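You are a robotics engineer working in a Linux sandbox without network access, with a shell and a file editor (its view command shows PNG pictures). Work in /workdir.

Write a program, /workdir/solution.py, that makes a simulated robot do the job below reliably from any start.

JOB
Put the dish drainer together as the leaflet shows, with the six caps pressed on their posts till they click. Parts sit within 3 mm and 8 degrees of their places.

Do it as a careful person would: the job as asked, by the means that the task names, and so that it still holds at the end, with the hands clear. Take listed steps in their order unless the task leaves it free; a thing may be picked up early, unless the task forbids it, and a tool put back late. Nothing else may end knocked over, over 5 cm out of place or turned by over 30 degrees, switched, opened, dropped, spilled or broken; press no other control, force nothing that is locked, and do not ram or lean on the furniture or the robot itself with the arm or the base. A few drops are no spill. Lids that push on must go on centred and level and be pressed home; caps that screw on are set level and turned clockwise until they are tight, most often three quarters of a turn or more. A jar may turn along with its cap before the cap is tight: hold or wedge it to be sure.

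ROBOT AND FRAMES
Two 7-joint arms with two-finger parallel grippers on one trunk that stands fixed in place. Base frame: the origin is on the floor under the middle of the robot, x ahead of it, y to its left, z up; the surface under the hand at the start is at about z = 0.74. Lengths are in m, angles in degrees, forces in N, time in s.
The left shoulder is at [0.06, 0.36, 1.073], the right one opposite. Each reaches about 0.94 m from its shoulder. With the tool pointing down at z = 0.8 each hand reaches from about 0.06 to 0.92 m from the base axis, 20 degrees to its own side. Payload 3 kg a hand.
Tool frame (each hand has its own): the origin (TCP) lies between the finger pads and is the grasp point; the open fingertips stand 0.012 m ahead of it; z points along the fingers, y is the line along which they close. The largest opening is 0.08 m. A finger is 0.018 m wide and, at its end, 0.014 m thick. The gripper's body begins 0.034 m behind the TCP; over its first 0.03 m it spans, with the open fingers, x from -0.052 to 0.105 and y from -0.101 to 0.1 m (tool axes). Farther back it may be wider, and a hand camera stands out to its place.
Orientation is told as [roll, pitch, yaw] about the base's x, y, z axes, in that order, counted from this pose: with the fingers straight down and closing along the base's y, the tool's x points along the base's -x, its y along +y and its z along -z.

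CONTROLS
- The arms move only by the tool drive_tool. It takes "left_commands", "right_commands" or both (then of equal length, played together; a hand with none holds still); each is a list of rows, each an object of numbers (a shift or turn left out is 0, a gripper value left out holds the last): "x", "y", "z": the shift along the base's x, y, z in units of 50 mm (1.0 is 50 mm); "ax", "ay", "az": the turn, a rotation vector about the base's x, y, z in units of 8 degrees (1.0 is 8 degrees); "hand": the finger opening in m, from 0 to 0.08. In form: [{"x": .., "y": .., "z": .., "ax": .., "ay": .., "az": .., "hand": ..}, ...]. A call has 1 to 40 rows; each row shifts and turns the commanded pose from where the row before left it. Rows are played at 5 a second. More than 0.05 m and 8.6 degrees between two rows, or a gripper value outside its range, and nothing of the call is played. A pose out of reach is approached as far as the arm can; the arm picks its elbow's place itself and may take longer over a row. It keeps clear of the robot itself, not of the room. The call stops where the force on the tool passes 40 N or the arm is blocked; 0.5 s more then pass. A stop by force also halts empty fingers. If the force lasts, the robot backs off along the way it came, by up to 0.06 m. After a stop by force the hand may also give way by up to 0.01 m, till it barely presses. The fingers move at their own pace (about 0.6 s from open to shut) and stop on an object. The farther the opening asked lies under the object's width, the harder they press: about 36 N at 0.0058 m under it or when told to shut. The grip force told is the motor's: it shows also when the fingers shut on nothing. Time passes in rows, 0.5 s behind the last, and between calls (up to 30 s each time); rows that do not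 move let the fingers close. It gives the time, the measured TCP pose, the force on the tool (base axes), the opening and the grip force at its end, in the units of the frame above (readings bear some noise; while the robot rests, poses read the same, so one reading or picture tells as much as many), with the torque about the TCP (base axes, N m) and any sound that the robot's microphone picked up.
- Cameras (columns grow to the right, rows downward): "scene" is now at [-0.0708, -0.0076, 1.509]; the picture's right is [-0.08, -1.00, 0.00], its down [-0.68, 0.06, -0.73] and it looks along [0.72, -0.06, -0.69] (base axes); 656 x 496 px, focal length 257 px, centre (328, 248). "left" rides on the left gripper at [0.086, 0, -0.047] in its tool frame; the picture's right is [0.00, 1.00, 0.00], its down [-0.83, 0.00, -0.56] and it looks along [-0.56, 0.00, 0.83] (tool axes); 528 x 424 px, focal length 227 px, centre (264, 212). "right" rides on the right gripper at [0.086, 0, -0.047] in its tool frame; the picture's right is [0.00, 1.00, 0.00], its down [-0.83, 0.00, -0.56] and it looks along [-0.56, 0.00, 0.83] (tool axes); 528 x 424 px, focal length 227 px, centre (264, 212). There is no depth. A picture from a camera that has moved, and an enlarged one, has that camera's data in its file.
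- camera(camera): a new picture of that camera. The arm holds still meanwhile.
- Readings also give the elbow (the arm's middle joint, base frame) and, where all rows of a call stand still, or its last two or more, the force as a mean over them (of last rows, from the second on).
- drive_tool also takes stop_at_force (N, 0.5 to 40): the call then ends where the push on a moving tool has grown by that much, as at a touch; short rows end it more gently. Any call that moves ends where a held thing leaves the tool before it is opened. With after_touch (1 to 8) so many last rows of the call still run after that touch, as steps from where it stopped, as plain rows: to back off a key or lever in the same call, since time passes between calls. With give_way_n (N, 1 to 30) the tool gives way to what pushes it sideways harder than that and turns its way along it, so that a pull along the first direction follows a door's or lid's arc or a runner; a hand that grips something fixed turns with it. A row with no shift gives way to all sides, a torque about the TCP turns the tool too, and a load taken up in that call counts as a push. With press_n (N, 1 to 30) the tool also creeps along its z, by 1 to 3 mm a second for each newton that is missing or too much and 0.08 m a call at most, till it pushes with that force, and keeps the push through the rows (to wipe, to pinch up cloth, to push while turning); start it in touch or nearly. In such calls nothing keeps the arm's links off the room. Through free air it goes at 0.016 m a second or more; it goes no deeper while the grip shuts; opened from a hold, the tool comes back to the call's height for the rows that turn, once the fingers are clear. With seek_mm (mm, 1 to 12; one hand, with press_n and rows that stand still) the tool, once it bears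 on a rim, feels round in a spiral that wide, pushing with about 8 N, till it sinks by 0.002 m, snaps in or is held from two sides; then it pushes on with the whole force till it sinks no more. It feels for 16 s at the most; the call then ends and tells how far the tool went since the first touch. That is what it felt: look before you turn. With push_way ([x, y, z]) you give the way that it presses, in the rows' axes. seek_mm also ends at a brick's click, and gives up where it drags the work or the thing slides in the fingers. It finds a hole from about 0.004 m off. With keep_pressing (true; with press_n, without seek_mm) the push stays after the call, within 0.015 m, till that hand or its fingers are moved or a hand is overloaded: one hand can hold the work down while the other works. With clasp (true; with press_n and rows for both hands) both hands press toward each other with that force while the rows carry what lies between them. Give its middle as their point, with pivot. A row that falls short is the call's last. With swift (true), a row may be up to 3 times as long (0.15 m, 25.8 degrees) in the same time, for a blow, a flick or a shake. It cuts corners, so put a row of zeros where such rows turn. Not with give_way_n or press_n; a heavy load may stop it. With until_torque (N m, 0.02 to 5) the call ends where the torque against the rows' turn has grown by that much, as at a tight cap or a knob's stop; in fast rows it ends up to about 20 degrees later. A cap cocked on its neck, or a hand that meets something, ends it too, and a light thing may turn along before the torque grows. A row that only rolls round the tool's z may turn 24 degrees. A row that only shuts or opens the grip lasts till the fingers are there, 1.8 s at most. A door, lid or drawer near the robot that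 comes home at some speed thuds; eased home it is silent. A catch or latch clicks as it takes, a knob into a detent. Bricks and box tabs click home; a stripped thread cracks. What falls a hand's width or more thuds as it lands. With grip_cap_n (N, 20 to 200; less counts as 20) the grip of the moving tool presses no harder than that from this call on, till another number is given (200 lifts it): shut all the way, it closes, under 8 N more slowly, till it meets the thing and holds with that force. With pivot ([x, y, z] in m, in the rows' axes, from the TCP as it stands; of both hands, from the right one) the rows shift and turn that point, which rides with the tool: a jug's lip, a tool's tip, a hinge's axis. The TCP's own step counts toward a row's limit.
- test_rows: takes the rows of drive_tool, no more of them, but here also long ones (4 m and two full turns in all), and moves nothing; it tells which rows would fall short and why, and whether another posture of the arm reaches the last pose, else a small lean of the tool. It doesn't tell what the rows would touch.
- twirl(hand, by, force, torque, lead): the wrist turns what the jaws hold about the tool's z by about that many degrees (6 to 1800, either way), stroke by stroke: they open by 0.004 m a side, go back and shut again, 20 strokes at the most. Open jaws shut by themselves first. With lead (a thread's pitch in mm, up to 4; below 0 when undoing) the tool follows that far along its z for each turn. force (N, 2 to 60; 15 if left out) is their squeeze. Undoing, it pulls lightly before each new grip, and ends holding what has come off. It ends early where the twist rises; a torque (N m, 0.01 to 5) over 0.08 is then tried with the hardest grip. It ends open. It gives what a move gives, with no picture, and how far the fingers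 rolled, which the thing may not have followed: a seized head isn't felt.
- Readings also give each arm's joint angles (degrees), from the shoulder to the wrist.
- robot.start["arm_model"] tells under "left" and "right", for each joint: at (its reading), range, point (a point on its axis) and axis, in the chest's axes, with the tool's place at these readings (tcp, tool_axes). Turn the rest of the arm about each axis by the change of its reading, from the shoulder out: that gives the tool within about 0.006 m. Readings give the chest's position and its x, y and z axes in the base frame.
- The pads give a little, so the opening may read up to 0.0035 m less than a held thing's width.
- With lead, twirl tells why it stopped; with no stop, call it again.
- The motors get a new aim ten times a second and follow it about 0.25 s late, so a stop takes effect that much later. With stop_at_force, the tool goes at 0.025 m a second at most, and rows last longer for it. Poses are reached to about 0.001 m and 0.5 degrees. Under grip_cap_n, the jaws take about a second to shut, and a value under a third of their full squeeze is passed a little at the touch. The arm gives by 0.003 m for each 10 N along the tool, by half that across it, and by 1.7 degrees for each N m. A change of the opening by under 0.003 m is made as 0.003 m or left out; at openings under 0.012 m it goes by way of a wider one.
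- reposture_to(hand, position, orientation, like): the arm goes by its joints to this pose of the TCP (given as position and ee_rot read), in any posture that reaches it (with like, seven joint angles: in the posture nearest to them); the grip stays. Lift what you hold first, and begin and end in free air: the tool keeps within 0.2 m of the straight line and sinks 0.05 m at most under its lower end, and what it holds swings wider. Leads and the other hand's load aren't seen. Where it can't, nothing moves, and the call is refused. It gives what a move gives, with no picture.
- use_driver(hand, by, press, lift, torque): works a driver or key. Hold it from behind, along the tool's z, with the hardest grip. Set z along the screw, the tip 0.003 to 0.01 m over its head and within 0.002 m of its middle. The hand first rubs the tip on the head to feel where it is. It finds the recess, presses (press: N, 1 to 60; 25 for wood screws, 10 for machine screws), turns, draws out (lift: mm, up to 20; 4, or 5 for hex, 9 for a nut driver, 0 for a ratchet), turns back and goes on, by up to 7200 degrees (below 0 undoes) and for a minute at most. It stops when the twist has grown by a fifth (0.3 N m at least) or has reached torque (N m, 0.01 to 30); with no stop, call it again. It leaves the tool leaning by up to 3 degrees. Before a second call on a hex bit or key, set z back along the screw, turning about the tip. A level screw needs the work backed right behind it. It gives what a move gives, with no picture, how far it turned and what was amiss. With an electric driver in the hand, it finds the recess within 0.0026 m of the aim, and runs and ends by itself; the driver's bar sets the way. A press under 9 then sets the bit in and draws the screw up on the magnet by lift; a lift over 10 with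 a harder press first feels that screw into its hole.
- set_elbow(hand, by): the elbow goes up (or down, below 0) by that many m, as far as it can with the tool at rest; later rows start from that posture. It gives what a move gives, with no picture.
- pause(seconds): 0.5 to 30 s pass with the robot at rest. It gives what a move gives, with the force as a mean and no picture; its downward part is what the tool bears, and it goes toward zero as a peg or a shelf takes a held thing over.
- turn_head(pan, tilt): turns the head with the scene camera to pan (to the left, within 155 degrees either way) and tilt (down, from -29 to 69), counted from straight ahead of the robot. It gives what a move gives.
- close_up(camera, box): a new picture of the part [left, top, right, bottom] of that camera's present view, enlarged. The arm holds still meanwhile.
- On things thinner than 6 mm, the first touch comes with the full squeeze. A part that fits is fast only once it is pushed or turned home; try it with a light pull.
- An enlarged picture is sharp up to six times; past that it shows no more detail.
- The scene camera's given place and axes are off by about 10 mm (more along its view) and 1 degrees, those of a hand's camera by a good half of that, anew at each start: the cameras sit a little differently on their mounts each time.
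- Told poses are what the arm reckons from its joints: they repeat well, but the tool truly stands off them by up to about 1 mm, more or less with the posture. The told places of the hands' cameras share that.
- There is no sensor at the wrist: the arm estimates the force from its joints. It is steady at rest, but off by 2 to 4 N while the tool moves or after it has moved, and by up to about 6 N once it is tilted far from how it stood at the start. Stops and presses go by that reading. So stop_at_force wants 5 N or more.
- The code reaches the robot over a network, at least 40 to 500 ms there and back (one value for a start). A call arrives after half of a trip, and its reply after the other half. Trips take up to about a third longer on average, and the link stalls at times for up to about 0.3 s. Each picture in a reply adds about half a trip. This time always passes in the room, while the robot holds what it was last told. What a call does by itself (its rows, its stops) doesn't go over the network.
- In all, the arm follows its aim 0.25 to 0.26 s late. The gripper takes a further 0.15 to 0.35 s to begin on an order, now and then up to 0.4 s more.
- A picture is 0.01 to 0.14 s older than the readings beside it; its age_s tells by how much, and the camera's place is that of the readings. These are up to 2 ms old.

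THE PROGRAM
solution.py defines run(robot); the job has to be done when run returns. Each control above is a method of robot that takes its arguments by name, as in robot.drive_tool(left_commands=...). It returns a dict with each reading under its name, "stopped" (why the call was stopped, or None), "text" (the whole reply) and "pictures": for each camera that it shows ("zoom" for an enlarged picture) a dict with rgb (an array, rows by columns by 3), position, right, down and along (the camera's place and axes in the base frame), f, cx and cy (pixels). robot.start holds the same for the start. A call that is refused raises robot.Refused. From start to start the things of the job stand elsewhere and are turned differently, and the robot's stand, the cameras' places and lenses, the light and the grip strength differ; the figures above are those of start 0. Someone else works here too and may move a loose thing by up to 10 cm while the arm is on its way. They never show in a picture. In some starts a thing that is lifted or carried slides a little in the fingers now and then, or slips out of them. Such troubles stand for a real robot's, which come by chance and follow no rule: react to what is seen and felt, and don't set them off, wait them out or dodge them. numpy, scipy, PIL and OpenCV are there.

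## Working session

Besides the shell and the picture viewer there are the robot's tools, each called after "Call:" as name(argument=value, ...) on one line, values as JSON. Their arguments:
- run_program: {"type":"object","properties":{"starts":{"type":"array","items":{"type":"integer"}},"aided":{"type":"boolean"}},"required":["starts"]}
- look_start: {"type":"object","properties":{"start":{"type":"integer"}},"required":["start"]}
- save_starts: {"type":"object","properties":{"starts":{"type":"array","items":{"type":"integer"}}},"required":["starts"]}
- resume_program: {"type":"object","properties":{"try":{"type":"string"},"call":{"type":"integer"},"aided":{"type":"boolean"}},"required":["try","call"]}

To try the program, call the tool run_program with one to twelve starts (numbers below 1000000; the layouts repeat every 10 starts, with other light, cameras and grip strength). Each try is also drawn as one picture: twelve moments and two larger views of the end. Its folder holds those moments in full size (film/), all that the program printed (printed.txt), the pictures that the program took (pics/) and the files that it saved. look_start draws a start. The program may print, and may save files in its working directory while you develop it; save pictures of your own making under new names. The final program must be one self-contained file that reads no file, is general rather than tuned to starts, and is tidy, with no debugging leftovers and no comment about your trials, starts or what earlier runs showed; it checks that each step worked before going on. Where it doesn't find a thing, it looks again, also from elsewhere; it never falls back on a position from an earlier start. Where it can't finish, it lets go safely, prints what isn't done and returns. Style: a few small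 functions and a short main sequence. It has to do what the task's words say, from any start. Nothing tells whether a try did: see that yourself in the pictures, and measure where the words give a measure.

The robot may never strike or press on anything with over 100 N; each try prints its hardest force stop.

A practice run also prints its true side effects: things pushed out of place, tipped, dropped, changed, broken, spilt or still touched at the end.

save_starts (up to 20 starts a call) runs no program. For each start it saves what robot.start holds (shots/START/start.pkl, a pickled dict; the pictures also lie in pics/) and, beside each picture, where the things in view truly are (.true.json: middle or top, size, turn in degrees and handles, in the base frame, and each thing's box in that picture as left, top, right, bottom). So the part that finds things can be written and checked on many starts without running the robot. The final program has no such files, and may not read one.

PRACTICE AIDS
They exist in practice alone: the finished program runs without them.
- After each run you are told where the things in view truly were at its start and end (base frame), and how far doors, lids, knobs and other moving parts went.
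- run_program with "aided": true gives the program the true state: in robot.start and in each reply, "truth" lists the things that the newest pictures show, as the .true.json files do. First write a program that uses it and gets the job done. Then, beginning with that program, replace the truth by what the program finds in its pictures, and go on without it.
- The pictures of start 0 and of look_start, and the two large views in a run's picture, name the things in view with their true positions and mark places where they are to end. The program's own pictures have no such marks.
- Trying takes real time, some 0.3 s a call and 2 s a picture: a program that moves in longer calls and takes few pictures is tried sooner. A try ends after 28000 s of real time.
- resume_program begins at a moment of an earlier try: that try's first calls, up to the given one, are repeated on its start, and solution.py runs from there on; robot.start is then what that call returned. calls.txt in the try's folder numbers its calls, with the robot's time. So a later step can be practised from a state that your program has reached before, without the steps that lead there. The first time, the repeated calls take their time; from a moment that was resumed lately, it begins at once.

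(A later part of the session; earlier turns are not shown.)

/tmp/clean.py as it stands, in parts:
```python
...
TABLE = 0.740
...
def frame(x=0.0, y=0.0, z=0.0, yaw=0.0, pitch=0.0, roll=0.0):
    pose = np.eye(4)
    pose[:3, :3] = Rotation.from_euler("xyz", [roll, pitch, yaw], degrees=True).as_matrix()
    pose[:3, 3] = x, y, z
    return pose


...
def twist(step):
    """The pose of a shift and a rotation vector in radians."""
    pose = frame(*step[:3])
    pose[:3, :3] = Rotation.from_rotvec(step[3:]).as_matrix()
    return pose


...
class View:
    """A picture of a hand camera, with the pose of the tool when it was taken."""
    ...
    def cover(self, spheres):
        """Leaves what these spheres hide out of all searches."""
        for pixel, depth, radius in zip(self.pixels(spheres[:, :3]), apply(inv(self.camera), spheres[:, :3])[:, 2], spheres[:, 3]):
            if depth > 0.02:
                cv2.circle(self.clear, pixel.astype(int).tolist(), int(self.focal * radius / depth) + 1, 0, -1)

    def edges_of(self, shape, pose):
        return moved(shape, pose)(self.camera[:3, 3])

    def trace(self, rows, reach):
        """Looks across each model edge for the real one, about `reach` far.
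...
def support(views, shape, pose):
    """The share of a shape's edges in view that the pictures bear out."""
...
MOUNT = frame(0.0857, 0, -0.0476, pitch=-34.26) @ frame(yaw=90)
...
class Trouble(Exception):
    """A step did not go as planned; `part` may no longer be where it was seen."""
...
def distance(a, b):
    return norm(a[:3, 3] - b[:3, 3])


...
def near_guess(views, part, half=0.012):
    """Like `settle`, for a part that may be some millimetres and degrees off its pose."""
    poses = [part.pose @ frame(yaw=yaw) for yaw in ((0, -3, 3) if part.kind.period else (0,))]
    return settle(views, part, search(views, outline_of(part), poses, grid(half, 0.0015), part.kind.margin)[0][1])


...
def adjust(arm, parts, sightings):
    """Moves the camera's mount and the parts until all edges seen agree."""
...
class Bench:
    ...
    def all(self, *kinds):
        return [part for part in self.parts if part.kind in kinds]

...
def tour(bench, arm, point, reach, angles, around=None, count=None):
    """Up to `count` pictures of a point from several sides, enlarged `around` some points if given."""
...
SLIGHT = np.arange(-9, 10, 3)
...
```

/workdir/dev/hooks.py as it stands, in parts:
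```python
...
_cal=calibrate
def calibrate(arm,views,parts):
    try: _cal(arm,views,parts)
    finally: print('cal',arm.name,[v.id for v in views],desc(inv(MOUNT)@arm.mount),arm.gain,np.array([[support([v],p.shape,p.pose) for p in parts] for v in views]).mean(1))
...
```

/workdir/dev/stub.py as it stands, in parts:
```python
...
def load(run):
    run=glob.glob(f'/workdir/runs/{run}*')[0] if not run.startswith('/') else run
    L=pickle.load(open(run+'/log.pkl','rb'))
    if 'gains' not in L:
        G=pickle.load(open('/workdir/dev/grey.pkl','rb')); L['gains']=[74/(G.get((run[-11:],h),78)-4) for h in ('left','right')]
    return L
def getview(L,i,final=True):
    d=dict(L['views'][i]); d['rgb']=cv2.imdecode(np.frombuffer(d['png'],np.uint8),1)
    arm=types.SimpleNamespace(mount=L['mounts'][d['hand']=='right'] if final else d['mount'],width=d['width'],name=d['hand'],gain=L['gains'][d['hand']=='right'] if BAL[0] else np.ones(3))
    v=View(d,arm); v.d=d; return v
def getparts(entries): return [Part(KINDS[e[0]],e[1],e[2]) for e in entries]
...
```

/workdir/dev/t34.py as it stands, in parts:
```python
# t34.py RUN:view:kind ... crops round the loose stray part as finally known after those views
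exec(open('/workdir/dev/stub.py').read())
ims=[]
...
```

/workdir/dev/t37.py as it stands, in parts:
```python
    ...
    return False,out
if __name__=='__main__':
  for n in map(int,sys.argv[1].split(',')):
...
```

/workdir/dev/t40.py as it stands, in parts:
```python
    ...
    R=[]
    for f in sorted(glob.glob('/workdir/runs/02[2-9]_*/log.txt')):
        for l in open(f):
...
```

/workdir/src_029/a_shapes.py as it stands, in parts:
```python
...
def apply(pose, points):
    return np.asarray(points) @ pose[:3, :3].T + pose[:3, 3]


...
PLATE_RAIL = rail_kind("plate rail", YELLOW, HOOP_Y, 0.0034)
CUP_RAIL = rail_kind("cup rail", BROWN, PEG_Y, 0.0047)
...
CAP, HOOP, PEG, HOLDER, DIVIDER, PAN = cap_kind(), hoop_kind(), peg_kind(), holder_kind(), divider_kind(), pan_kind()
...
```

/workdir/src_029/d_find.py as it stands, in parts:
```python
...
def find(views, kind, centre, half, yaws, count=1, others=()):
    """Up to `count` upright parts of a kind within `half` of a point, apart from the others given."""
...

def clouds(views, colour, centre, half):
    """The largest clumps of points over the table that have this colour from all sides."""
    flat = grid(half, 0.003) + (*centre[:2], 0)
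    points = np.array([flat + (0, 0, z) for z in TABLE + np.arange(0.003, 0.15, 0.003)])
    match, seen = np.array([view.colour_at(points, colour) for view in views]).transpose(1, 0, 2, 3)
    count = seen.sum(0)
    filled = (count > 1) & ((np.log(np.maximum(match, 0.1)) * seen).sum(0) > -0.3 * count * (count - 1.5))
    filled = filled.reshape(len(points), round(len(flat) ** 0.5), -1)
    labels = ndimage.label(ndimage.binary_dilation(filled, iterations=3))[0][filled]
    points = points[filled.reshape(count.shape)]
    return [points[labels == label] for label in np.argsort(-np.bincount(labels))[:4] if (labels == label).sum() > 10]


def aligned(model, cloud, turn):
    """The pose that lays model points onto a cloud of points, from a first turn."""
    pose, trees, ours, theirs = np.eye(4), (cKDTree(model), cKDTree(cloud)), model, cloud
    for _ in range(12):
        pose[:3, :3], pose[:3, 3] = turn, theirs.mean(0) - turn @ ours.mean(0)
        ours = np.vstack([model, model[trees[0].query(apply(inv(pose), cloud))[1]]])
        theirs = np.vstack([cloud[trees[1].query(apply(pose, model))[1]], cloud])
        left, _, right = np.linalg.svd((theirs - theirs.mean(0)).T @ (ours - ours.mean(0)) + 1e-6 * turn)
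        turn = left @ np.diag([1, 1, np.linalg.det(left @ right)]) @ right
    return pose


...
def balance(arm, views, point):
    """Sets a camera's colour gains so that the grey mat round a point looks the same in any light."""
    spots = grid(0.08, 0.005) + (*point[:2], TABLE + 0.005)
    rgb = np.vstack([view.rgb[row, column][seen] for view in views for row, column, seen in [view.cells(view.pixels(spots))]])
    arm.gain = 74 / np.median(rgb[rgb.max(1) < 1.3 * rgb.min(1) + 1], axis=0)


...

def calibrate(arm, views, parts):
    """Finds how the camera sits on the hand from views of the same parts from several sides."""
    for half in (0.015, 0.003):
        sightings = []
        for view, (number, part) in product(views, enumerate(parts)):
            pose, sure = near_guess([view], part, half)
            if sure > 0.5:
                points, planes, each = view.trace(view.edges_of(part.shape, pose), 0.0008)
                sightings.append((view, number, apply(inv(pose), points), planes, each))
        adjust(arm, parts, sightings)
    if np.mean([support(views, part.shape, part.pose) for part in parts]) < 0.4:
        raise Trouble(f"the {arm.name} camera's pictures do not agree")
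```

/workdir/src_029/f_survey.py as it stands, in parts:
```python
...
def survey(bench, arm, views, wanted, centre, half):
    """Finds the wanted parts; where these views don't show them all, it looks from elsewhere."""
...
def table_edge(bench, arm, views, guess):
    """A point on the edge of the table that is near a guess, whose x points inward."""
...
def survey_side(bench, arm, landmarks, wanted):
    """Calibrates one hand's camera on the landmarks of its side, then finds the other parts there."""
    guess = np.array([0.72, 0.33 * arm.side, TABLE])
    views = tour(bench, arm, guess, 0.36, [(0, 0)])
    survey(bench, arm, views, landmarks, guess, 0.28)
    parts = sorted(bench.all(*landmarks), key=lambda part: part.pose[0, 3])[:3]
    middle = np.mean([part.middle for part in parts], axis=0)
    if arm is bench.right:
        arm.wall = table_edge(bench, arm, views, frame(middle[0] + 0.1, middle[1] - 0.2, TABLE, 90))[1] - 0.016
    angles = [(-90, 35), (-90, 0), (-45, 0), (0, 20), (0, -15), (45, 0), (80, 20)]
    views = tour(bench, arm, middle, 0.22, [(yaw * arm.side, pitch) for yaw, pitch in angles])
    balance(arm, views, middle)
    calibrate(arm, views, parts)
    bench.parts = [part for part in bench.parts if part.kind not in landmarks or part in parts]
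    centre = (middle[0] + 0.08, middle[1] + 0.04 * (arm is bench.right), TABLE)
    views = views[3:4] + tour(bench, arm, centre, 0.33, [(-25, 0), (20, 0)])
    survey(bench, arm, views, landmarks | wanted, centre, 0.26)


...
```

View /workdir/pics/t.png

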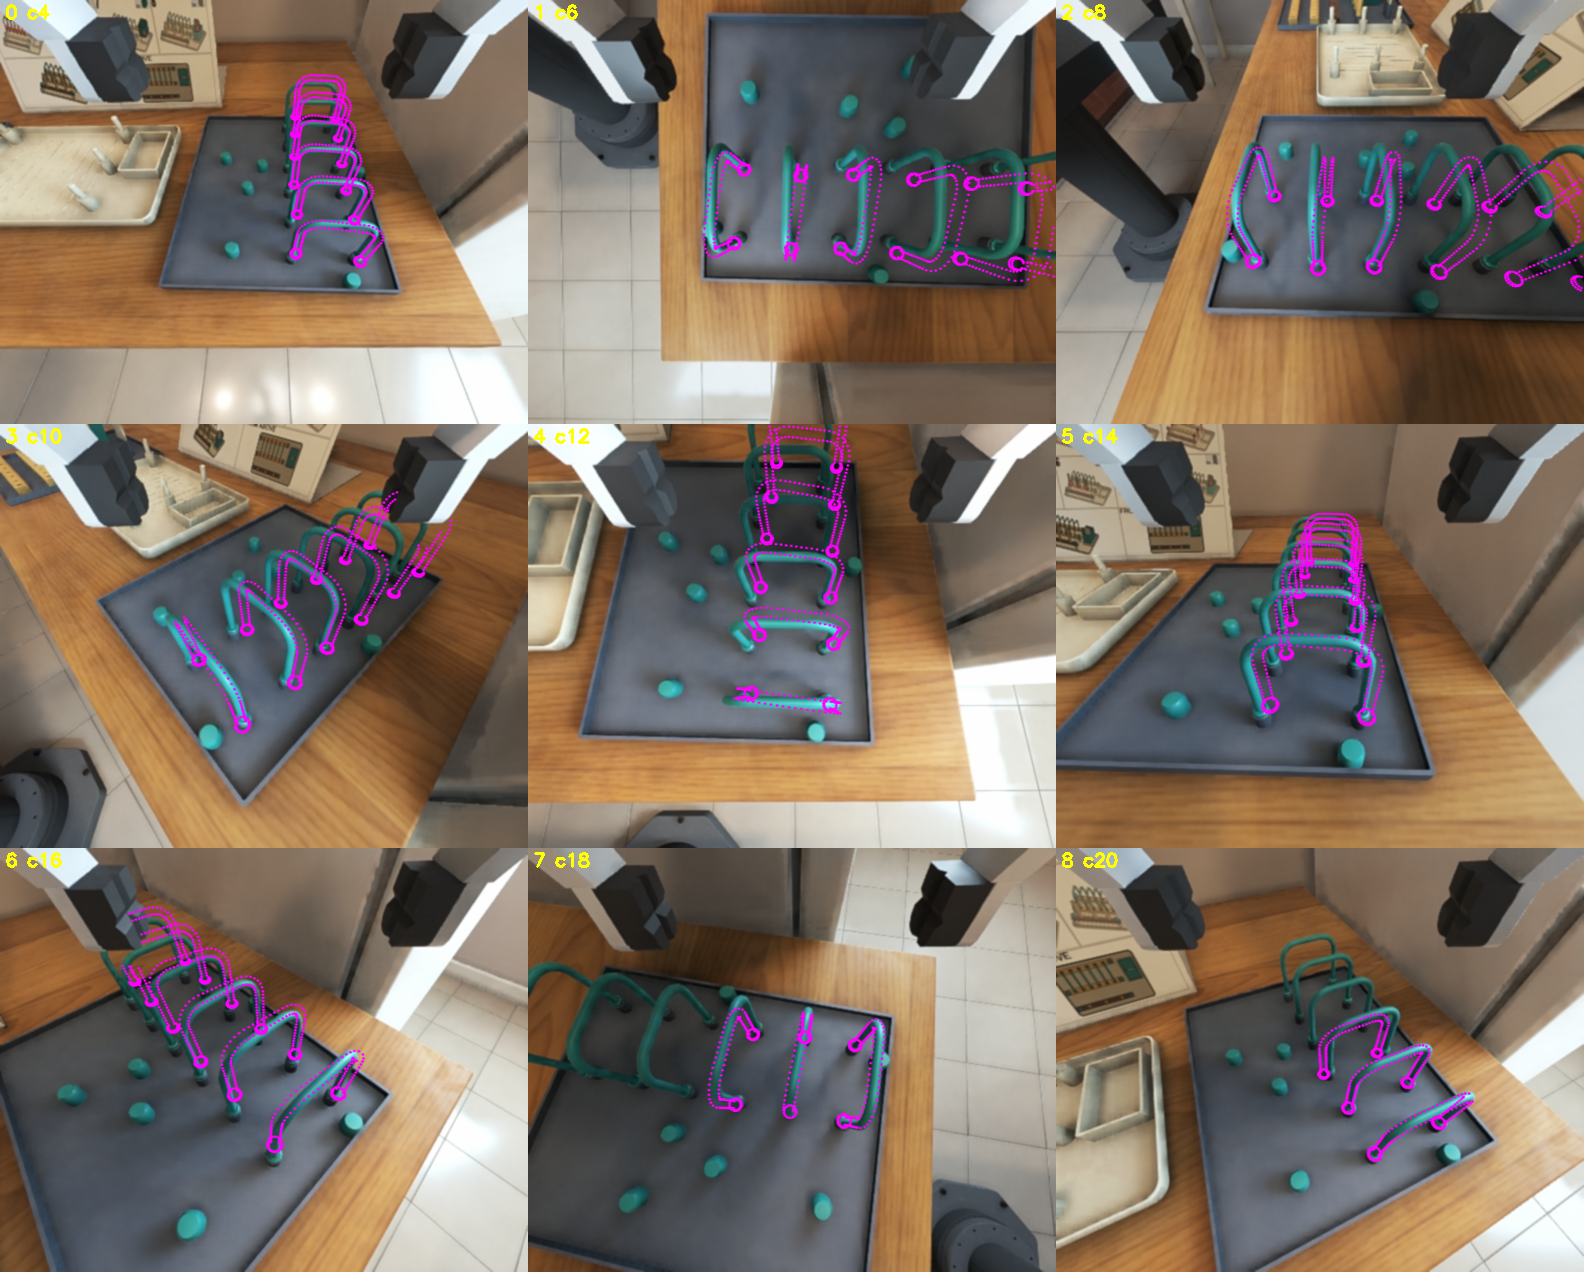

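```bash
cd /workdir && cat > dev/t41.py <<'E'
exec(open('/workdir/dev/stub.py').read())
def desc(p): return np.r_[p[:3,3]*1e3,Rotation.from_matrix(p[:3,:3]).as_euler('xyz',degrees=True)]
def setup(run,side):
    L=load(run)
    l=[l for l in open(glob.glob(f'/workdir/runs/{run}*')[0]+'/log.txt') if l.startswith('cal '+side)][0]
    ids=eval(l[l.index('['):l.index(']')+1])
    arm=types.SimpleNamespace(mount=MOUNT,width=.08,name=side,gain=L['gains'][side=='right'])
    views=[]
    for i in ids:
        d=dict(L['views'][i]); d['rgb']=cv2.imdecode(np.frombuffer(d['png'],np.uint8),1); arm.width=d['width']; views.append(View(d,arm))
    kinds=(HOOP,) if side=='right' else (PLATE_RAIL,CUP_RAIL)
    parts=[p for p in getparts(L['views'][ids[0]]['parts']) if p.kind in kinds]
    parts=sorted(parts,key=lambda p:p.pose[0,3])[:3]
    return L,arm,views,parts
def rnd(arm,views,parts,half,least=0.5):
    sightings=[]
    for view,(number,part) in product(views,enumerate(parts)):
        pose,sure=near_guess([view],part,half)
        if sure>least:
            points,planes,each=view.trace(view.edges_of(part.shape,pose),0.0008)
            sightings.append((view,number,apply(inv(pose),points),planes,each))
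    adjust(arm,parts,sightings)
    return len(sightings)
if __name__=='__main__':
  for run in sys.argv[1].split(','):
    L,arm,views,parts=setup(run,sys.argv[2])
    print(run)
    for half in eval(sys.argv[3]):
        t=time.time(); n=rnd(arm,views,parts,half)
        print(half,n,desc(inv(MOUNT)@arm.mount),round(np.mean([support(views,p.shape,p.pose) for p in parts]),2),np.array([p.pose[:3,3]*1e3 for p in parts]).round(1).ravel(),round(time.time()-t,1))
E
python3 dev/t41.py 029_start106,026_start51,028_start77,027_start62 right "(.015,.003,.003,.003,.015,.003)"; grep -n "freedom\|^HOOP =" src/a_shapes.py
```

```text
029_start106
0.015 6 [ 0.49  6.2  -0.58  0.96  0.07  0.34] 0.35 [ 634.8 -404.9  758.4  689.6 -406.9  758.2  749.7 -404.9  747.5] 2.5
0.003 12 [-2.21 -2.03 16.1  -0.06  0.94 -0.94] 0.47 [ 637.  -403.   747.4  690.  -401.4  747.5  747.3 -397.8  736.6] 1.8
0.003 17 [ 0.79 -2.25 21.22 -0.07  0.13  0.55] 0.58 [ 638.3 -400.7  745.8  690.3 -402.1  745.9  745.1 -401.6  739.8] 1.9
0.003 19 [ 0.54 -1.36 21.58  0.24  0.23  0.82] 0.68 [ 637.9 -400.4  745.9  690.  -402.   745.8  743.  -403.7  745.4] 2.0
0.015 21 [ 0.1  -1.7  21.77  0.13  0.37  0.63] 0.69 [ 638.  -400.7  745.8  690.  -401.9  745.8  742.3 -403.3  745.7] 3.0
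0.003 21 [ 0.14 -1.55 21.89  0.18  0.36  0.62] 0.69 [ 637.9 -400.6  745.8  690.  -402.   745.7  742.2 -403.3  745.6] 1.8
026_start51
0.015 19 [-10.36  -6.13   7.27  -0.09   1.21  -2.82] 0.6 [ 627.4 -520.7  746.6  680.8 -517.3  746.3  734.7 -513.1  746.9] 2.8
0.003 20 [-5.06 -4.5  10.2   0.41 -0.06  0.05] 0.63 [ 628.2 -517.5  746.6  680.7 -516.4  746.2  733.5 -515.   746.4] 1.3
0.003 21 [-4.98 -4.87 11.13  0.35 -0.09  0.06] 0.63 [ 628.3 -517.5  746.2  680.4 -515.8  745.8  732.9 -515.2  745.9] 1.9
0.003 21 [-5.13 -4.9  11.26  0.35 -0.04  0.02] 0.63 [ 628.3 -517.5  746.1  680.3 -515.8  745.7  732.9 -515.   745.9] 2.3
0.015 21 [-4.75 -4.76 11.25  0.39 -0.15  0.2 ] 0.63 [ 628.3 -517.4  746.2  680.4 -515.8  745.8  732.9 -515.2  745.9] 3.6
0.003 21 [-4.71 -4.84 11.22  0.36 -0.16  0.21] 0.63 [ 628.3 -517.3  746.2  680.4 -515.9  745.8  732.9 -515.3  746. ] 2.0
028_start77
0.015 11 [ -4.48  -0.28 -15.67   0.36   0.31  -0.73] 0.53 [ 631.7 -346.2  745.5  681.5 -344.8  749.1  732.5 -344.4  746.9] 2.5
0.003 17 [ -3.42  -0.42 -20.68   0.33   0.01  -0.05] 0.66 [ 630.6 -346.   746.1  681.8 -345.2  747.6  733.7 -345.4  745.8] 2.0
0.003 21 [ -3.36  -0.36 -21.66   0.37  -0.     0.14] 0.7 [ 630.  -346.1  746.1  681.8 -345.9  745.8  734.1 -345.6  745.6] 2.3
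0.003 21 [ -3.35  -0.43 -21.8    0.35  -0.01   0.17] 0.7 [ 629.9 -346.1  746.1  681.8 -345.8  745.8  734.  -345.6  745.6] 1.6
0.015 21 [ -3.35  -0.23 -21.68   0.39  -0.01   0.17] 0.7 [ 629.9 -346.1  746.2  681.8 -345.9  745.8  734.1 -345.6  745.6] 2.5
0.003 21 [ -3.28  -0.51 -21.83   0.33  -0.03   0.18] 0.7 [ 629.9 -346.1  746.1  681.8 -345.9  745.8  734.1 -345.6  745.6] 1.3
027_start62
0.015 20 [-2.35 -4.01 -1.98  0.28  0.66 -0.94] 0.65 [ 629.8 -397.2  746.5  682.2 -396.7  746.4  734.5 -396.3  746.6] 2.3
0.003 20 [-2.85 -3.93 -1.93  0.31  0.8  -1.08] 0.65 [ 629.7 -397.5  746.4  682.2 -396.6  746.4  734.5 -396.1  746.5] 1.4
0.003 20 [-2.88 -3.85 -1.91  0.33  0.81 -1.07] 0.65 [ 629.7 -397.4  746.5  682.2 -396.6  746.4  734.6 -396.   746.5] 1.7
0.003 20 [-2.82 -3.77 -1.89  0.35  0.79 -1.05] 0.64 [ 629.7 -397.5  746.5  682.2 -396.6  746.4  734.5 -396.1  746.5] 1.5
0.015 20 [-2.95 -3.64 -1.88  0.38  0.82 -1.09] 0.65 [ 629.7 -397.5  746.5  682.2 -396.6  746.4  734.5 -396.   746.4] 2.1
0.003 20 [-2.88 -3.74 -1.91  0.36  0.81 -1.09] 0.64 [ 629.7 -397.5  746.5  682.2 -396.6  746.4  734.5 -396.   746.5] 1.4
270:    freedom: tuple          # how far it may stand off a guess: mm along, degrees about x, y, z
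```

```bash
cd /workdir && python3 - <<'E'
import re
s=open('src/d_find.py').read()
old=s[s.index('def calibrate(arm'):s.index('    if np.mean([support(views, part.shape, part.pose) for part in parts]) < 0.4')]
new='''def calibrate(arm, views, parts):
    """Finds how the camera sits on the hand from views of the same parts from several sides."""
    for half in (0.015, 0.003) * 5:
        before, sightings = arm.mount, []
        for view, (number, part) in product(views, enumerate(parts)):
            pose, sure = near_guess([view], part, half)
            if sure > 0.5:
                points, planes, each = view.trace(view.edges_of(part.shape, pose), 0.0008)
                sightings.append((view, number, apply(inv(pose), points), planes, each))
        adjust(arm, parts, sightings)
        if distance(before, arm.mount) < 0.0004 and len(sightings) > 0.8 * len(views) * len(parts):
            break
'''
open('src/d_find.py','w').write(s.replace(old,new))
E
cat > dev/t42.py <<'E'
__name__='x'
exec(open('/workdir/dev/t41.py').read())
# robustness: start from a mount that is far off
rng=np.random.default_rng(int(sys.argv[3]))
for run in sys.argv[1].split(','):
  for side in sys.argv[2].split(','):
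    L,arm,views,parts=setup(run,side)
    calibrate(arm,views,parts); true=arm.mount; tp=[p.pose for p in parts]
    first=[i for i,v in enumerate(L['views']) if v['hand']==side][0]
    d=dict(L['views'][first]); d['rgb']=cv2.imdecode(np.frombuffer(d['png'],np.uint8),1); arm.width=d['width']; v0=View(d,arm)
    print(run,side,desc(inv(MOUNT)@true),round(np.mean([support(views,p.shape,p.pose) for p in parts]),2))
    for z in (-28,28):
        off=np.r_[rng.normal(0,4,2)*1e-3,z*1e-3,np.radians(rng.normal(0,.4,3))]
        arm.mount=true@twist(off); t=time.time()
        found=[]
        for kind,count in ({HOOP:6} if side=='right' else {PLATE_RAIL:2,CUP_RAIL:1}).items():
            yaws=[0] if not kind.period else SLIGHT+90*(kind is HOOP)
            found+=find([v0],kind,np.array([.72,.33 if side=='left' else -.33,TABLE]),.28,yaws,count,found)
        ps=sorted(found,key=lambda p:p.pose[0,3])[:3]
        try: calibrate(arm,views,ps); r='ok'
        except Trouble as e: r='TROUBLE'
        print('   ',z,len(found),r,desc(inv(true)@arm.mount),round(np.mean([support(views,p.shape,p.pose) for p in ps]),2),round(time.time()-t))
E
(python3 dev/t42.py 029_start100,029_start101,029_start102,029_start103,029_start106 right 1 > /tmp/a.txt 2>&1 &
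python3 dev/t42.py 029_start100,029_start101,029_start104,029_start106,029_start107 left 2 > /tmp/b.txt 2>&1; wait); cat /tmp/a.txt /tmp/b.txt; grep -h "^  pan " runs/029_*/log.txt | awk '{print $NF}' | sort -n | awk '{a[NR]=$1} END{print NR,a[1],a[5],a[10],a[20],a[40],a[int(NR/2)]}'
```

```text
029_start100 right [ 2.48 -4.09  3.21  0.3   0.3  -0.04] 0.69
    -28 6 ok [ 0.29  0.42  0.28  0.11 -0.08  0.04] 0.67 25
    28 6 TROUBLE [ 1.79 -2.15 28.    0.23  0.15  0.12] 0.13 31
029_start101 right [-5.25  6.22 -6.45  0.18  0.77 -0.12] 0.76
    -28 6 ok [-0.29 -0.17 -0.03 -0.04  0.08 -0.12] 0.76 19
    28 6 ok [-0.1  -0.15 -0.16 -0.03  0.03 -0.16] 0.58 29
029_start102 right [-0.64 -6.82 -1.87 -0.03  0.26 -0.43] 0.71
    -28 6 ok [-0.18 -0.14 -0.07 -0.05  0.06  0.  ] 0.71 17
    28 5 TROUBLE [-2.84  7.58 19.84  4.33  0.85  0.88] 0.17 30
029_start103 right [ 1.68 -4.5  -7.3  -0.   -0.11  0.8 ] 0.69
    -28 5 ok [-0.28 -0.36  0.   -0.08  0.08 -0.06] 0.69 16
    28 6 TROUBLE [ 2.65 -2.06 28.   -0.66  0.07  0.04] 0.14 25
029_start106 right [ 0.13 -1.69 21.84  0.13  0.36  0.65] 0.69
    -28 6 ok [ 0.52 -0.3  -0.01 -0.07 -0.18  0.09] 0.68 22
    28 4 ok [-0.27 -0.91 -0.09 -0.25  0.08 -0.23] 0.7 20
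029_start100 left [-2.6   2.22 -4.41 -0.54 -0.61  0.4 ] 0.95
    -28 3 TROUBLE [ -5.14   5.71 -43.39  -0.33   1.12  -3.4 ] 0.3 26
    28 3 TROUBLE [ 4.58 -1.3  28.    0.31  0.11 -0.22] 0.16 28
029_start101 left [ 1.48 -1.49 12.37 -0.22 -0.12  0.35] 0.95
    -28 3 ok [-0.05  0.05 -0.06  0.    0.01 -0.1 ] 0.72 28
    28 3 TROUBLE [-0.4   2.18 28.   -0.24  0.05 -0.36] 0.16 27
029_start104 left [ 3.93 -0.23 -4.38 -0.33 -0.21  0.07] 0.93
    -28 3 ok [ 0.04 -0.02 -0.02 -0.01 -0.01  0.04] 0.85 13
    28 3 ok [ 0. -0.  0. -0. -0. -0.] 0.93 8
029_start106 left [-5.08 -5.1   2.13  0.02  0.24 -0.1 ] 0.81
    -28 3 TROUBLE [  3.37   0.51 -28.     0.43   0.29   0.09] 0.1 26
    28 2 TROUBLE [ 1.14 -0.68 28.    0.35 -0.45 -0.17] 0.2 18
029_start107 left [-2.16  1.54  8.1  -0.36  0.03  0.3 ] 0.84
    -28 3 TROUBLE [  0.97   7.21 -28.    -0.3   -0.43  -0.22] 0.1 27
    28 2 TROUBLE [ 3.88 -0.94 28.    0.53 -0.75  0.45] 0.14 16
509 0.18 0.3 0.32 0.37 0.42 0.62
```

```bash
cd /workdir && python3 - <<'E'
s=open('src/d_find.py').read()
old=s[s.index('def calibrate(arm'):]
new='''def reconcile(arm, views, parts):
    """Repeats `adjust` on fresh sightings until the mount stays put; tells how well the pictures then agree."""
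    for half in (0.015, 0.003) * 4:
        before, sightings = arm.mount, []
        for view, (number, part) in product(views, enumerate(parts)):
            pose, sure = near_guess([view], part, half)
            if sure > 0.5:
                points, planes, each = view.trace(view.edges_of(part.shape, pose), 0.0008)
                sightings.append((view, number, apply(inv(pose), points), planes, each))
        adjust(arm, parts, sightings)
        if len(sightings) < 2 or (distance(before, arm.mount) < 0.0004 and len(sightings) > 0.8 * len(views) * len(parts)):
            break
    return np.mean([support(views, part.shape, part.pose) for part in parts])


def calibrate(arm, first, views, parts):
    """Finds how the camera sits on the hand from views of parts that were found in the `first` views."""
    found, results = [part.pose for part in parts], []
    for depth in (0, 0.018, -0.018):
        arm.mount = MOUNT @ frame(z=depth)
        for part, pose in zip(parts, found):
            part.pose = pose
            part.pose = near_guess(first, part, 0.018)[0] if depth else pose
        results.append((reconcile(arm, views, parts), arm.mount, [part.pose for part in parts]))
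        if results[-1][0] > 0.6:
            break
    sure, arm.mount, poses = max(results, key=lambda result: result[0])
    for part, pose in zip(parts, poses):
        part.pose = pose
    if sure < 0.4:
        raise Trouble(f"the {arm.name} camera's pictures do not agree")
'''
open('src/d_find.py','w').write(s.replace(old,new))
s=open('src/f_survey.py').read()
old=s[s.index('    views = tour(bench, arm, guess, 0.36, [(0, 0)])'):s.index('    bench.parts = [part for part in bench.parts if part.kind not in landmarks')]
new='''    first = tour(bench, arm, guess, 0.36, [(0, 0)])
    survey(bench, arm, first, landmarks, guess, 0.28)
    parts = sorted(bench.all(*landmarks), key=lambda part: part.pose[0, 3])[:3]
    middle = np.mean([part.middle for part in parts], axis=0)
    if arm is bench.right:
        arm.wall = table_edge(bench, arm, first, frame(middle[0] + 0.1, middle[1] - 0.2, TABLE, 90))[1] - 0.016
    angles = [(-90, 35), (-90, 0), (-45, 0), (0, 20), (0, -15), (45, 0), (80, 20)]
    views = tour(bench, arm, middle, 0.22, [(yaw * arm.side, pitch) for yaw, pitch in angles])
    balance(arm, views, middle)
    calibrate(arm, first, views, parts)
'''
open('src/f_survey.py','w').write(s.replace(old,new))
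s=open('dev/hooks.py').read()
s=s.replace("def calibrate(arm,views,parts):\n    try: _cal(arm,views,parts)","def calibrate(arm,first,views,parts):\n    try: _cal(arm,first,views,parts)")
open('dev/hooks.py','w').write(s)
E
cat > dev/t42.py <<'E'
__name__='x'
exec(open('/workdir/dev/t41.py').read())
# robustness: start from a mount that is far off
rng=np.random.default_rng(int(sys.argv[3])); M0=MOUNT
for run in sys.argv[1].split(','):
  for side in sys.argv[2].split(','):
    MOUNT=M0
    L,arm,views,parts=setup(run,side)
    first=[i for i,v in enumerate(L['views']) if v['hand']==side][0]
    d=dict(L['views'][first]); d['rgb']=cv2.imdecode(np.frombuffer(d['png'],np.uint8),1); arm.width=d['width']; v0=View(d,arm)
    t=time.time(); calibrate(arm,[v0],views,parts); true=arm.mount; tp=[p.pose for p in parts]
    print(run,side,desc(inv(MOUNT)@true),round(np.mean([support(views,p.shape,p.pose) for p in parts]),2),round(time.time()-t))
    for z in eval(sys.argv[4]):
        off=np.r_[rng.normal(0,4,2)*1e-3,z*1e-3,np.radians(rng.normal(0,.4,3))]
        MOUNT=arm.mount=true@twist(off); t=time.time()
        found=[]
        for kind,count in ({HOOP:6} if side=='right' else {PLATE_RAIL:2,CUP_RAIL:1}).items():
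            yaws=[0] if not kind.period else SLIGHT+90*(kind is HOOP)
            found+=find([v0],kind,np.array([.72,.33 if side=='left' else -.33,TABLE]),.28,yaws,count,found)
        ps=sorted(found,key=lambda p:p.pose[0,3])[:3]
        try: calibrate(arm,[v0],views,ps); r='ok'
        except Trouble as e: r='TROUBLE'
        print('   ',z,len(found),r,desc(inv(true)@arm.mount),round(np.mean([support(views,p.shape,p.pose) for p in ps]),2),round(time.time()-t))
E
(python3 dev/t42.py 029_start100,029_start101,029_start102,029_start103,029_start106 right 1 "(-24,18,24)" > /tmp/a.txt 2>&1 &
python3 dev/t42.py 029_start100,029_start101,029_start104,029_start106,029_start107 left 2 "(-24,-16,16,24)" > /tmp/b.txt 2>&1; wait); cat /tmp/a.txt /tmp/b.txt
```

```text
029_start100 right [ 2.48 -4.09  3.21  0.3   0.3  -0.04] 0.69 9
    -24 6 ok [-0.07  0.01  0.07  0.01  0.02 -0.04] 0.69 15
    18 6 ok [ 0.05  0.05  0.05  0.02 -0.01  0.  ] 0.69 16
    24 6 ok [-0.16 -0.88  0.46 -0.23  0.04 -0.06] 0.69 19
029_start101 right [-5.25  6.22 -6.45  0.18  0.77 -0.12] 0.76 5
    -24 6 ok [-0.37 -0.27 -0.07 -0.07  0.1  -0.13] 0.76 10
    18 6 ok [-0.27 -0.24 -0.04 -0.06  0.07 -0.07] 0.76 9
    24 6 ok [-0.34 -0.11 -0.07 -0.04  0.1  -0.11] 0.76 13
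029_start102 right [-0.64 -6.82 -1.87 -0.03  0.26 -0.43] 0.71 17
    -24 6 ok [-0.18 -0.29 -0.02 -0.08  0.06 -0.01] 0.7 9
    18 6 ok [-0.09  0.06 -0.03  0.01  0.02 -0.06] 0.71 17
    24 5 ok [ 0.1   0.02 -0.04  0.   -0.03  0.03] 0.71 22
029_start103 right [ 1.68 -4.5  -7.3  -0.   -0.11  0.8 ] 0.69 8
    -24 4 ok [-1.3  -0.43 -0.13 -0.13  0.34 -0.4 ] 0.71 12
    18 6 ok [-0.09 -0.34 -0.08 -0.06  0.03  0.05] 0.69 11
    24 6 ok [ 0.03  0.07  0.02  0.02 -0.01  0.02] 0.69 13
029_start106 right [ 0.13 -1.69 21.84  0.13  0.36  0.65] 0.69 13
    -24 5 ok [-0.02  0.01  0.01  0.    0.01 -0.  ] 0.69 18
    18 5 ok [-0.17  0.24 -0.1   0.06  0.06 -0.05] 0.69 15
    24 5 ok [-0.2  -0.9  -0.16 -0.25  0.06 -0.19] 0.7 18
029_start100 left [-2.6   2.22 -4.41 -0.54 -0.61  0.4 ] 0.95 5
    -24 3 ok [-0. -0.  0. -0.  0. -0.] 0.95 12
    -16 3 ok [-0.    0.01  0.    0.    0.    0.  ] 0.95 7
    16 3 ok [-0.01 -0.    0.   -0.    0.   -0.  ] 0.95 8
    24 3 ok [-0. -0.  0. -0.  0. -0.] 0.95 11
029_start101 left [ 1.48 -1.49 12.37 -0.22 -0.12  0.35] 0.95 4
    -24 3 ok [-0.01 -0.   -0.   -0.    0.   -0.  ] 0.95 12
    -16 3 ok [-0.01 -0.    0.   -0.    0.   -0.  ] 0.95 11
    16 3 ok [ 0.   -0.01  0.   -0.   -0.    0.  ] 0.95 9
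    24 3 ok [ 0. -0.  0. -0. -0. -0.] 0.95 17
029_start104 left [ 3.93 -0.23 -4.38 -0.33 -0.21  0.07] 0.93 5
    -24 3 ok [-0.    0.01 -0.    0.    0.   -0.  ] 0.93 11
    -16 3 ok [ 0.01  0.    0.    0.   -0.   -0.  ] 0.93 11
    16 3 ok [ 0.06  0.04 -0.03  0.01 -0.01 -0.01] 0.86 10
    24 3 ok [ 0.01  0.    0.    0.   -0.   -0.  ] 0.93 11
029_start106 left [-5.08 -5.1   2.13  0.02  0.24 -0.1 ] 0.81 5
    -24 3 ok [ 0.   -0.05  0.09 -0.    0.   -0.03] 0.73 9
    -16 3 ok [-0.01  0.02  0.01  0.    0.   -0.02] 0.8 11
    16 3 ok [ 0.07  0.01 -0.03 -0.   -0.02  0.02] 0.81 11
    24 2 ok [ 0.09 -0.12 -0.14 -0.03 -0.02  0.  ] 0.86 12
029_start107 left [-2.16  1.54  8.1  -0.36  0.03  0.3 ] 0.84 4
    -24 3 ok [-0.    0.01  0.01  0.    0.   -0.01] 0.84 12
    -16 3 ok [ 0.02  0.03  0.    0.   -0.    0.  ] 0.84 11
    16 3 ok [ 0.02 -0.    0.   -0.   -0.   -0.  ] 0.84 11
    24 2 ok [ 0.   -0.03  0.06 -0.    0.    0.  ] 0.84 11
```

```bash
cd /workdir && sed -n '262,300p' src/a_shapes.py | cut -c1-200; grep -n "= Kind(" -A2 src/a_shapes.py | cut -c1-220; grep -n "relocate\|closer\|TROUBLE" runs/029_start101/log.txt | cut -c1-220; python3 dev/show.py 029_start101 179,180,183,187,188,189 3 raw
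```

```text
@dataclass(eq=False)
class Kind:
    name: str
    colour: int
    shape: object           # its edges
    body: np.ndarray        # spheres that fill it
    height: float
    period: int             # it looks the same after this turn about z; 0 if it is round
    freedom: tuple          # how far it may stand off a guess: mm along, degrees about x, y, z
    foot: float = TABLE + 0.004     # how high its foot is while it waits to be used
    hidden: float = -1.0    # so much of it is hidden in its stand or its hole
    lead: float = 0.0       # how deep it goes in, from the first touch
    drop: float = 0.0       # how far above its place it may be let go
    grips: tuple = ()       # how to take it as it stands
    handles: tuple = ()     # where to take it if it has fallen
    rests: tuple = ()       # lists of (pitch, roll) at which it may be let go; it settles in a list's first
    outline: object = None  # the edges to search for, where they are others
    margin: float = 0.0025  # how far to both sides of an edge a search looks

    @property
    def size(self):
        return norm(np.ptp(self.body[:, :3], axis=0)) + 2 * self.body[:, 3].max()


@dataclass(eq=False)
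class Grip:
    pose: np.ndarray        # of the tool, in the part's frame
    width: float
    opening: float
    cost: float = 0.0
    slide: float = 0.0      # the open jaws stand this far off the part and push it along as they shut
    fallen: bool = False    # it was made for a part that lies, and fits only that part's present pose
    rough: bool = False     # the part may turn as the jaws shut, so it is good only for setting it down
    inside: bool = False    # one finger goes inside the part, so the hand comes in along the fingers

    @property
    def start(self):
        return self.pose @ frame(y=self.slide)

425:MAT = Kind("mat", PLAIN, joined(block(list(product((-0.169, 0.169), (-0.139, 0.139), (0, 0.012))), PLAIN, 0.009),
426-                                brim(rectangle(0.166, 0.136, 0.012), -1, PLAIN)),
427-           balls(rectangle(0.1675, 0.1375, 0.0103), 0.0017), 0.012, 180, (5, 5, 0.5, 0, 0, 3),
7:TROUBLE the plate rail is not where it was call 61
9:  relocate plate rail [26, 27, 28, 29] [681.68 217.36 745.15   0.    -0.    -0.28] [681.66 217.3  745.06  -0.02   0.62 179.74] 1.08
10:  closer [30, 31, 32, 33] [681.91 217.25 745.05  -0.06  -0.78  -0.3 ] 1.11
25:TROUBLE the plate rail is not where it was call 101
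27:  relocate plate rail [41, 42, 43, 44] [627.65 217.64 745.05   0.    -0.    -0.29] [627.77 217.25 745.14  -0.09  -0.39  -0.31] 1.11
28:  closer [45, 46, 47, 48] [627.82 217.35 745.17  -0.04  -0.53  -0.31] 1.12
46:TROUBLE the cup rail is not where it was call 148
48:  relocate cup rail [58, 59, 60, 61] [687.76 216.8  745.4    0.    -0.     0.14] [ 687.72  216.59  745.24    0.05   -0.15 -179.9 ] 1.15
49:  closer [62, 63, 64, 65] [687.63 216.59 745.    -0.07  -0.19   0.06] 1.17
64:TROUBLE the cap is not where it was call 189
66:  relocate cap [73, 74, 75, 76] [ 678.69 -372.66  744.52   -0.      0.     30.  ] [ 759.41 -369.54  744.78    1.13    0.03  145.53] 0.92
67:  closer [77, 78, 79, 80] [ 759.52 -369.39  745.     -0.02    0.02    0.18] 1.0
286:TROUBLE the left arm did not get where it was sent call 535
288:  relocate divider [179, 180, 181, 182] [ 678.6  -229.76  712.5     0.09   -0.13    0.05] [ 814.32 -107.2   868.25   87.89   26.3    -2.67] 0.19
290:  relocate divider [183, 184, 185, 186] [ 678.6  -229.76  712.5     0.09   -0.13    0.05] [803.46 -99.62 873.31  92.03  52.64   2.31] 0.12
292:  relocate divider [187, 188, 189, 190] [ 678.6  -229.76  712.5     0.09   -0.13    0.05] [ 942.63 -156.27  831.14  -82.54  -24.87    3.58] 0.07
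```

View /workdir/pics/t.png

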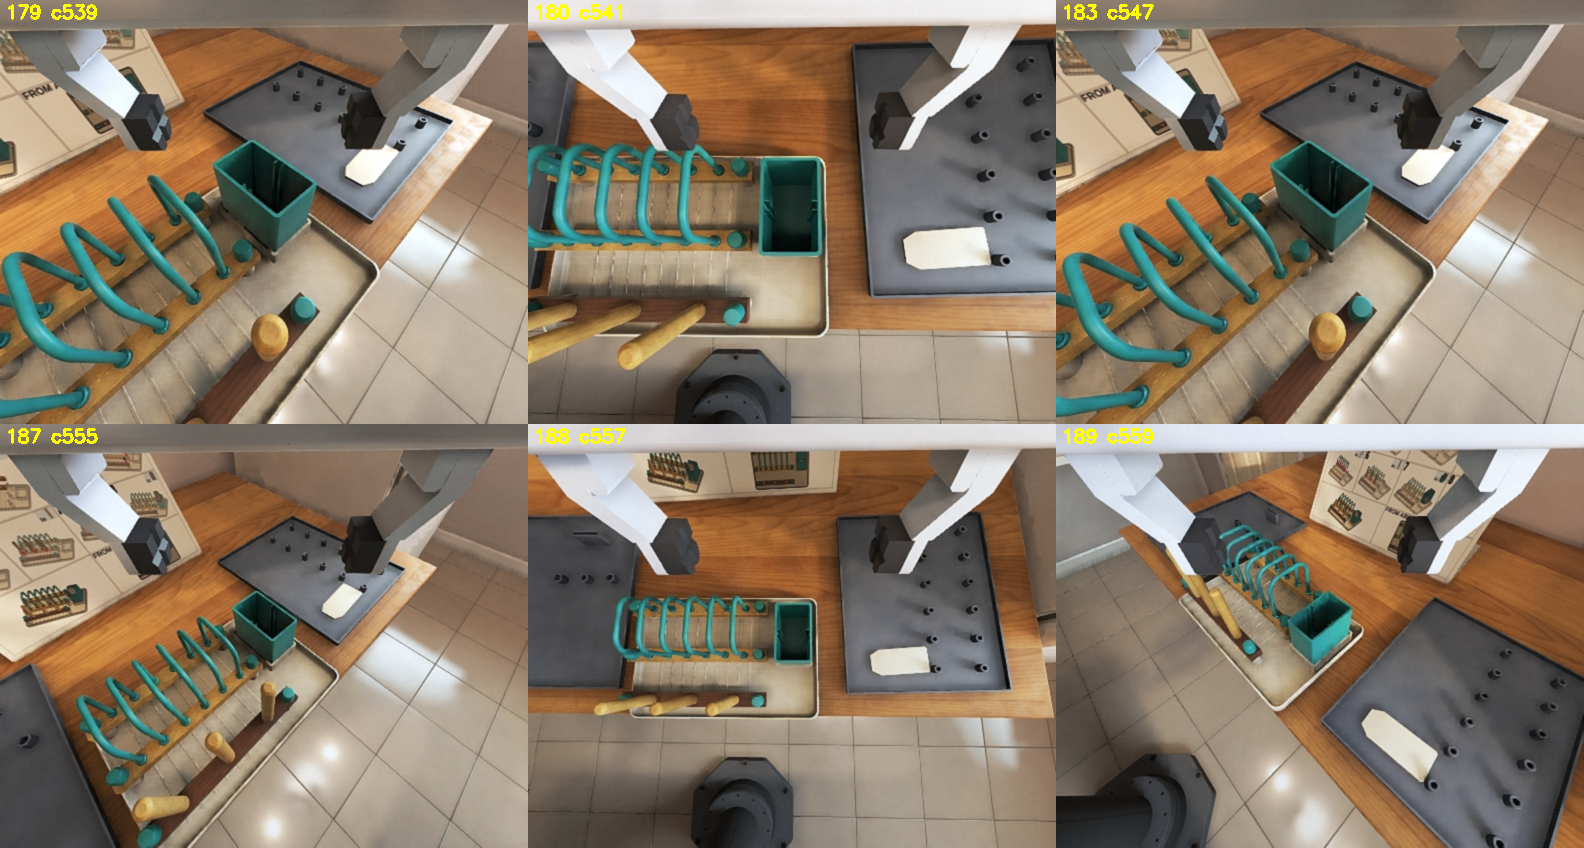

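```bash
cd /workdir && grep -n "DIVIDER =" -A6 src/a_shapes.py | cut -c1-220; grep -n "^PAN =" -A4 src/a_shapes.py | cut -c1-220; cat dev/bench.py | head -40; cat > dev/t43.py <<'E'
exec(open('/workdir/dev/stub.py').read())
def desc(p): return np.r_[p[:3,3]*1e3,Rotation.from_matrix(p[:3,:3]).as_euler('xyz',degrees=True)]
L=load('029_start101')
for ids,half in (([179,180,181,182],.14),([187,188,189,190],.3)):
    views=[getview(L,i) for i in ids]
    P=getparts(L['views'][ids[0]]['parts']); div=[p for p in P if p.kind is DIVIDER][0]; div.stray=True
    for v in views:
        for o in P:
            if o is not div and o.kind.colour==div.kind.colour: v.cover(o.body+(0,0,0,.002))
    src=open('/workdir/src/d_find.py').read(); s=src[src.index('def clouds'):src.index('def aligned')].replace('[:4]','[:12]'); exec(s)
    for c in clouds(views,DIVIDER.colour,div.middle,half): print(len(c),c.mean(0)*1e3,np.ptp(c,axis=0)*1e3)
    print()
E
python3 dev/t43.py
```

```text
exec(open('/workdir/dev/stub.py').read())
def log(*a): pass
def mkbench(L,parts=None):
    st=pickle.load(open('/workdir/shots/0/start.pkl','rb')); b=Bench(types.SimpleNamespace(start=st)); b.right.wall=L.get('wall',-.65)
    b.parts=getparts([v for v in L['views'] if any(p[0]=='pan' for p in v['parts'])][0]['parts'])
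    b.fixed=keep_out(b,np.mean([m.middle for m in b.all(MAT)],axis=0)); b.parts=getparts(parts or L['parts']); b.front=L.get('front') or b.pan.pose[0,3]-.105
    return b
def state(L,n): return [s for s in L['states'] if sum(p[2] is not None for p in s['parts'])==n][0]
def at(run,n):
    L=load(run); return mkbench(L,[(e[0],np.array(e[1]),None if e[2] is None else np.array(e[2])) for e in state(L,n)['parts']])
confirmed=lambda *a: True
def said(m): return m and f"{m.take.arm.name} c{m.cost:.1f} take{m.take.cost:.1f} rest{m.put.goal.cost} {tdesc(m.take.tool).round()} put {tdesc(m.put.tool).round()} drop{m.put.drop:.3f} o{m.grip.opening:.3f} s{m.grip.slide:.3f}"
def why(arm,pose,opening,b,skip):
    out=[]
    for name,o in [(p.kind.name,p.body) for p in b.parts if p is not skip]+[('fixed',b.fixed)]:
        local=apply(inv(pose),o[:,:3]); boxes=np.vstack([PALM,finger_boxes(opening)])
        d=norm(np.maximum(np.maximum(boxes[:,0]-local[:,None],local[:,None]-boxes[:,1]),0),axis=2)-o[:,3:]
        out.append((round(d.min()*1e3,1),name,int(d.min(0).argmin())))
    w=arm.wrist(pose); _,r,low=apply(pose,PALM_CORNERS).min(0)
    out+= [(round((low-TABLE-.006)*1e3,1),'table',0),(round((r-arm.wall)*1e3,1),'wall',0),(round((w[1]-.08-arm.wall)*1e3,1),'wristwall',0)]
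    o=min(out); return f"{o[0]} {o[1]}{o[2]} reach {arm.spare_reach(pose):.3f} w {arm.wound(pose):.0f}"
def lay(b,kind,A,xy):
    body=body_at(kind,A); return frame(*(xy-body[:,:2].mean(0)),b.floor(np.r_[xy,0])-(body[:,2]-body[:,3]).min())@A
import warnings; warnings.simplefilter('ignore')
67973 [ 595.85 -216.77  806.11] [213. 282. 144.]
2137 [ 807.84 -135.43  871.89] [ 69. 147.  48.]
73 [ 697.35 -187.92  747.97] [39.  9. 15.]
19 [ 719.38 -224.47  837.11] [15. 33. 15.]
13 [ 585.49 -350.07  754.08] [ 0. 42.  3.]

401269 [ 516.91 -258.14  806.19] [369. 600. 144.]
84650 [939.55 -90.51 833.18] [153. 402. 144.]
38 [ 727.51 -233.39  826.68] [24. 45. 33.]
17 [ 957.84 -491.37  883.47] [24. 24. 12.]
15 [ 704.49 -529.44  886.4 ] [45.  3.  6.]
11 [ 683.4  -186.2   744.64] [6. 9. 6.]
```

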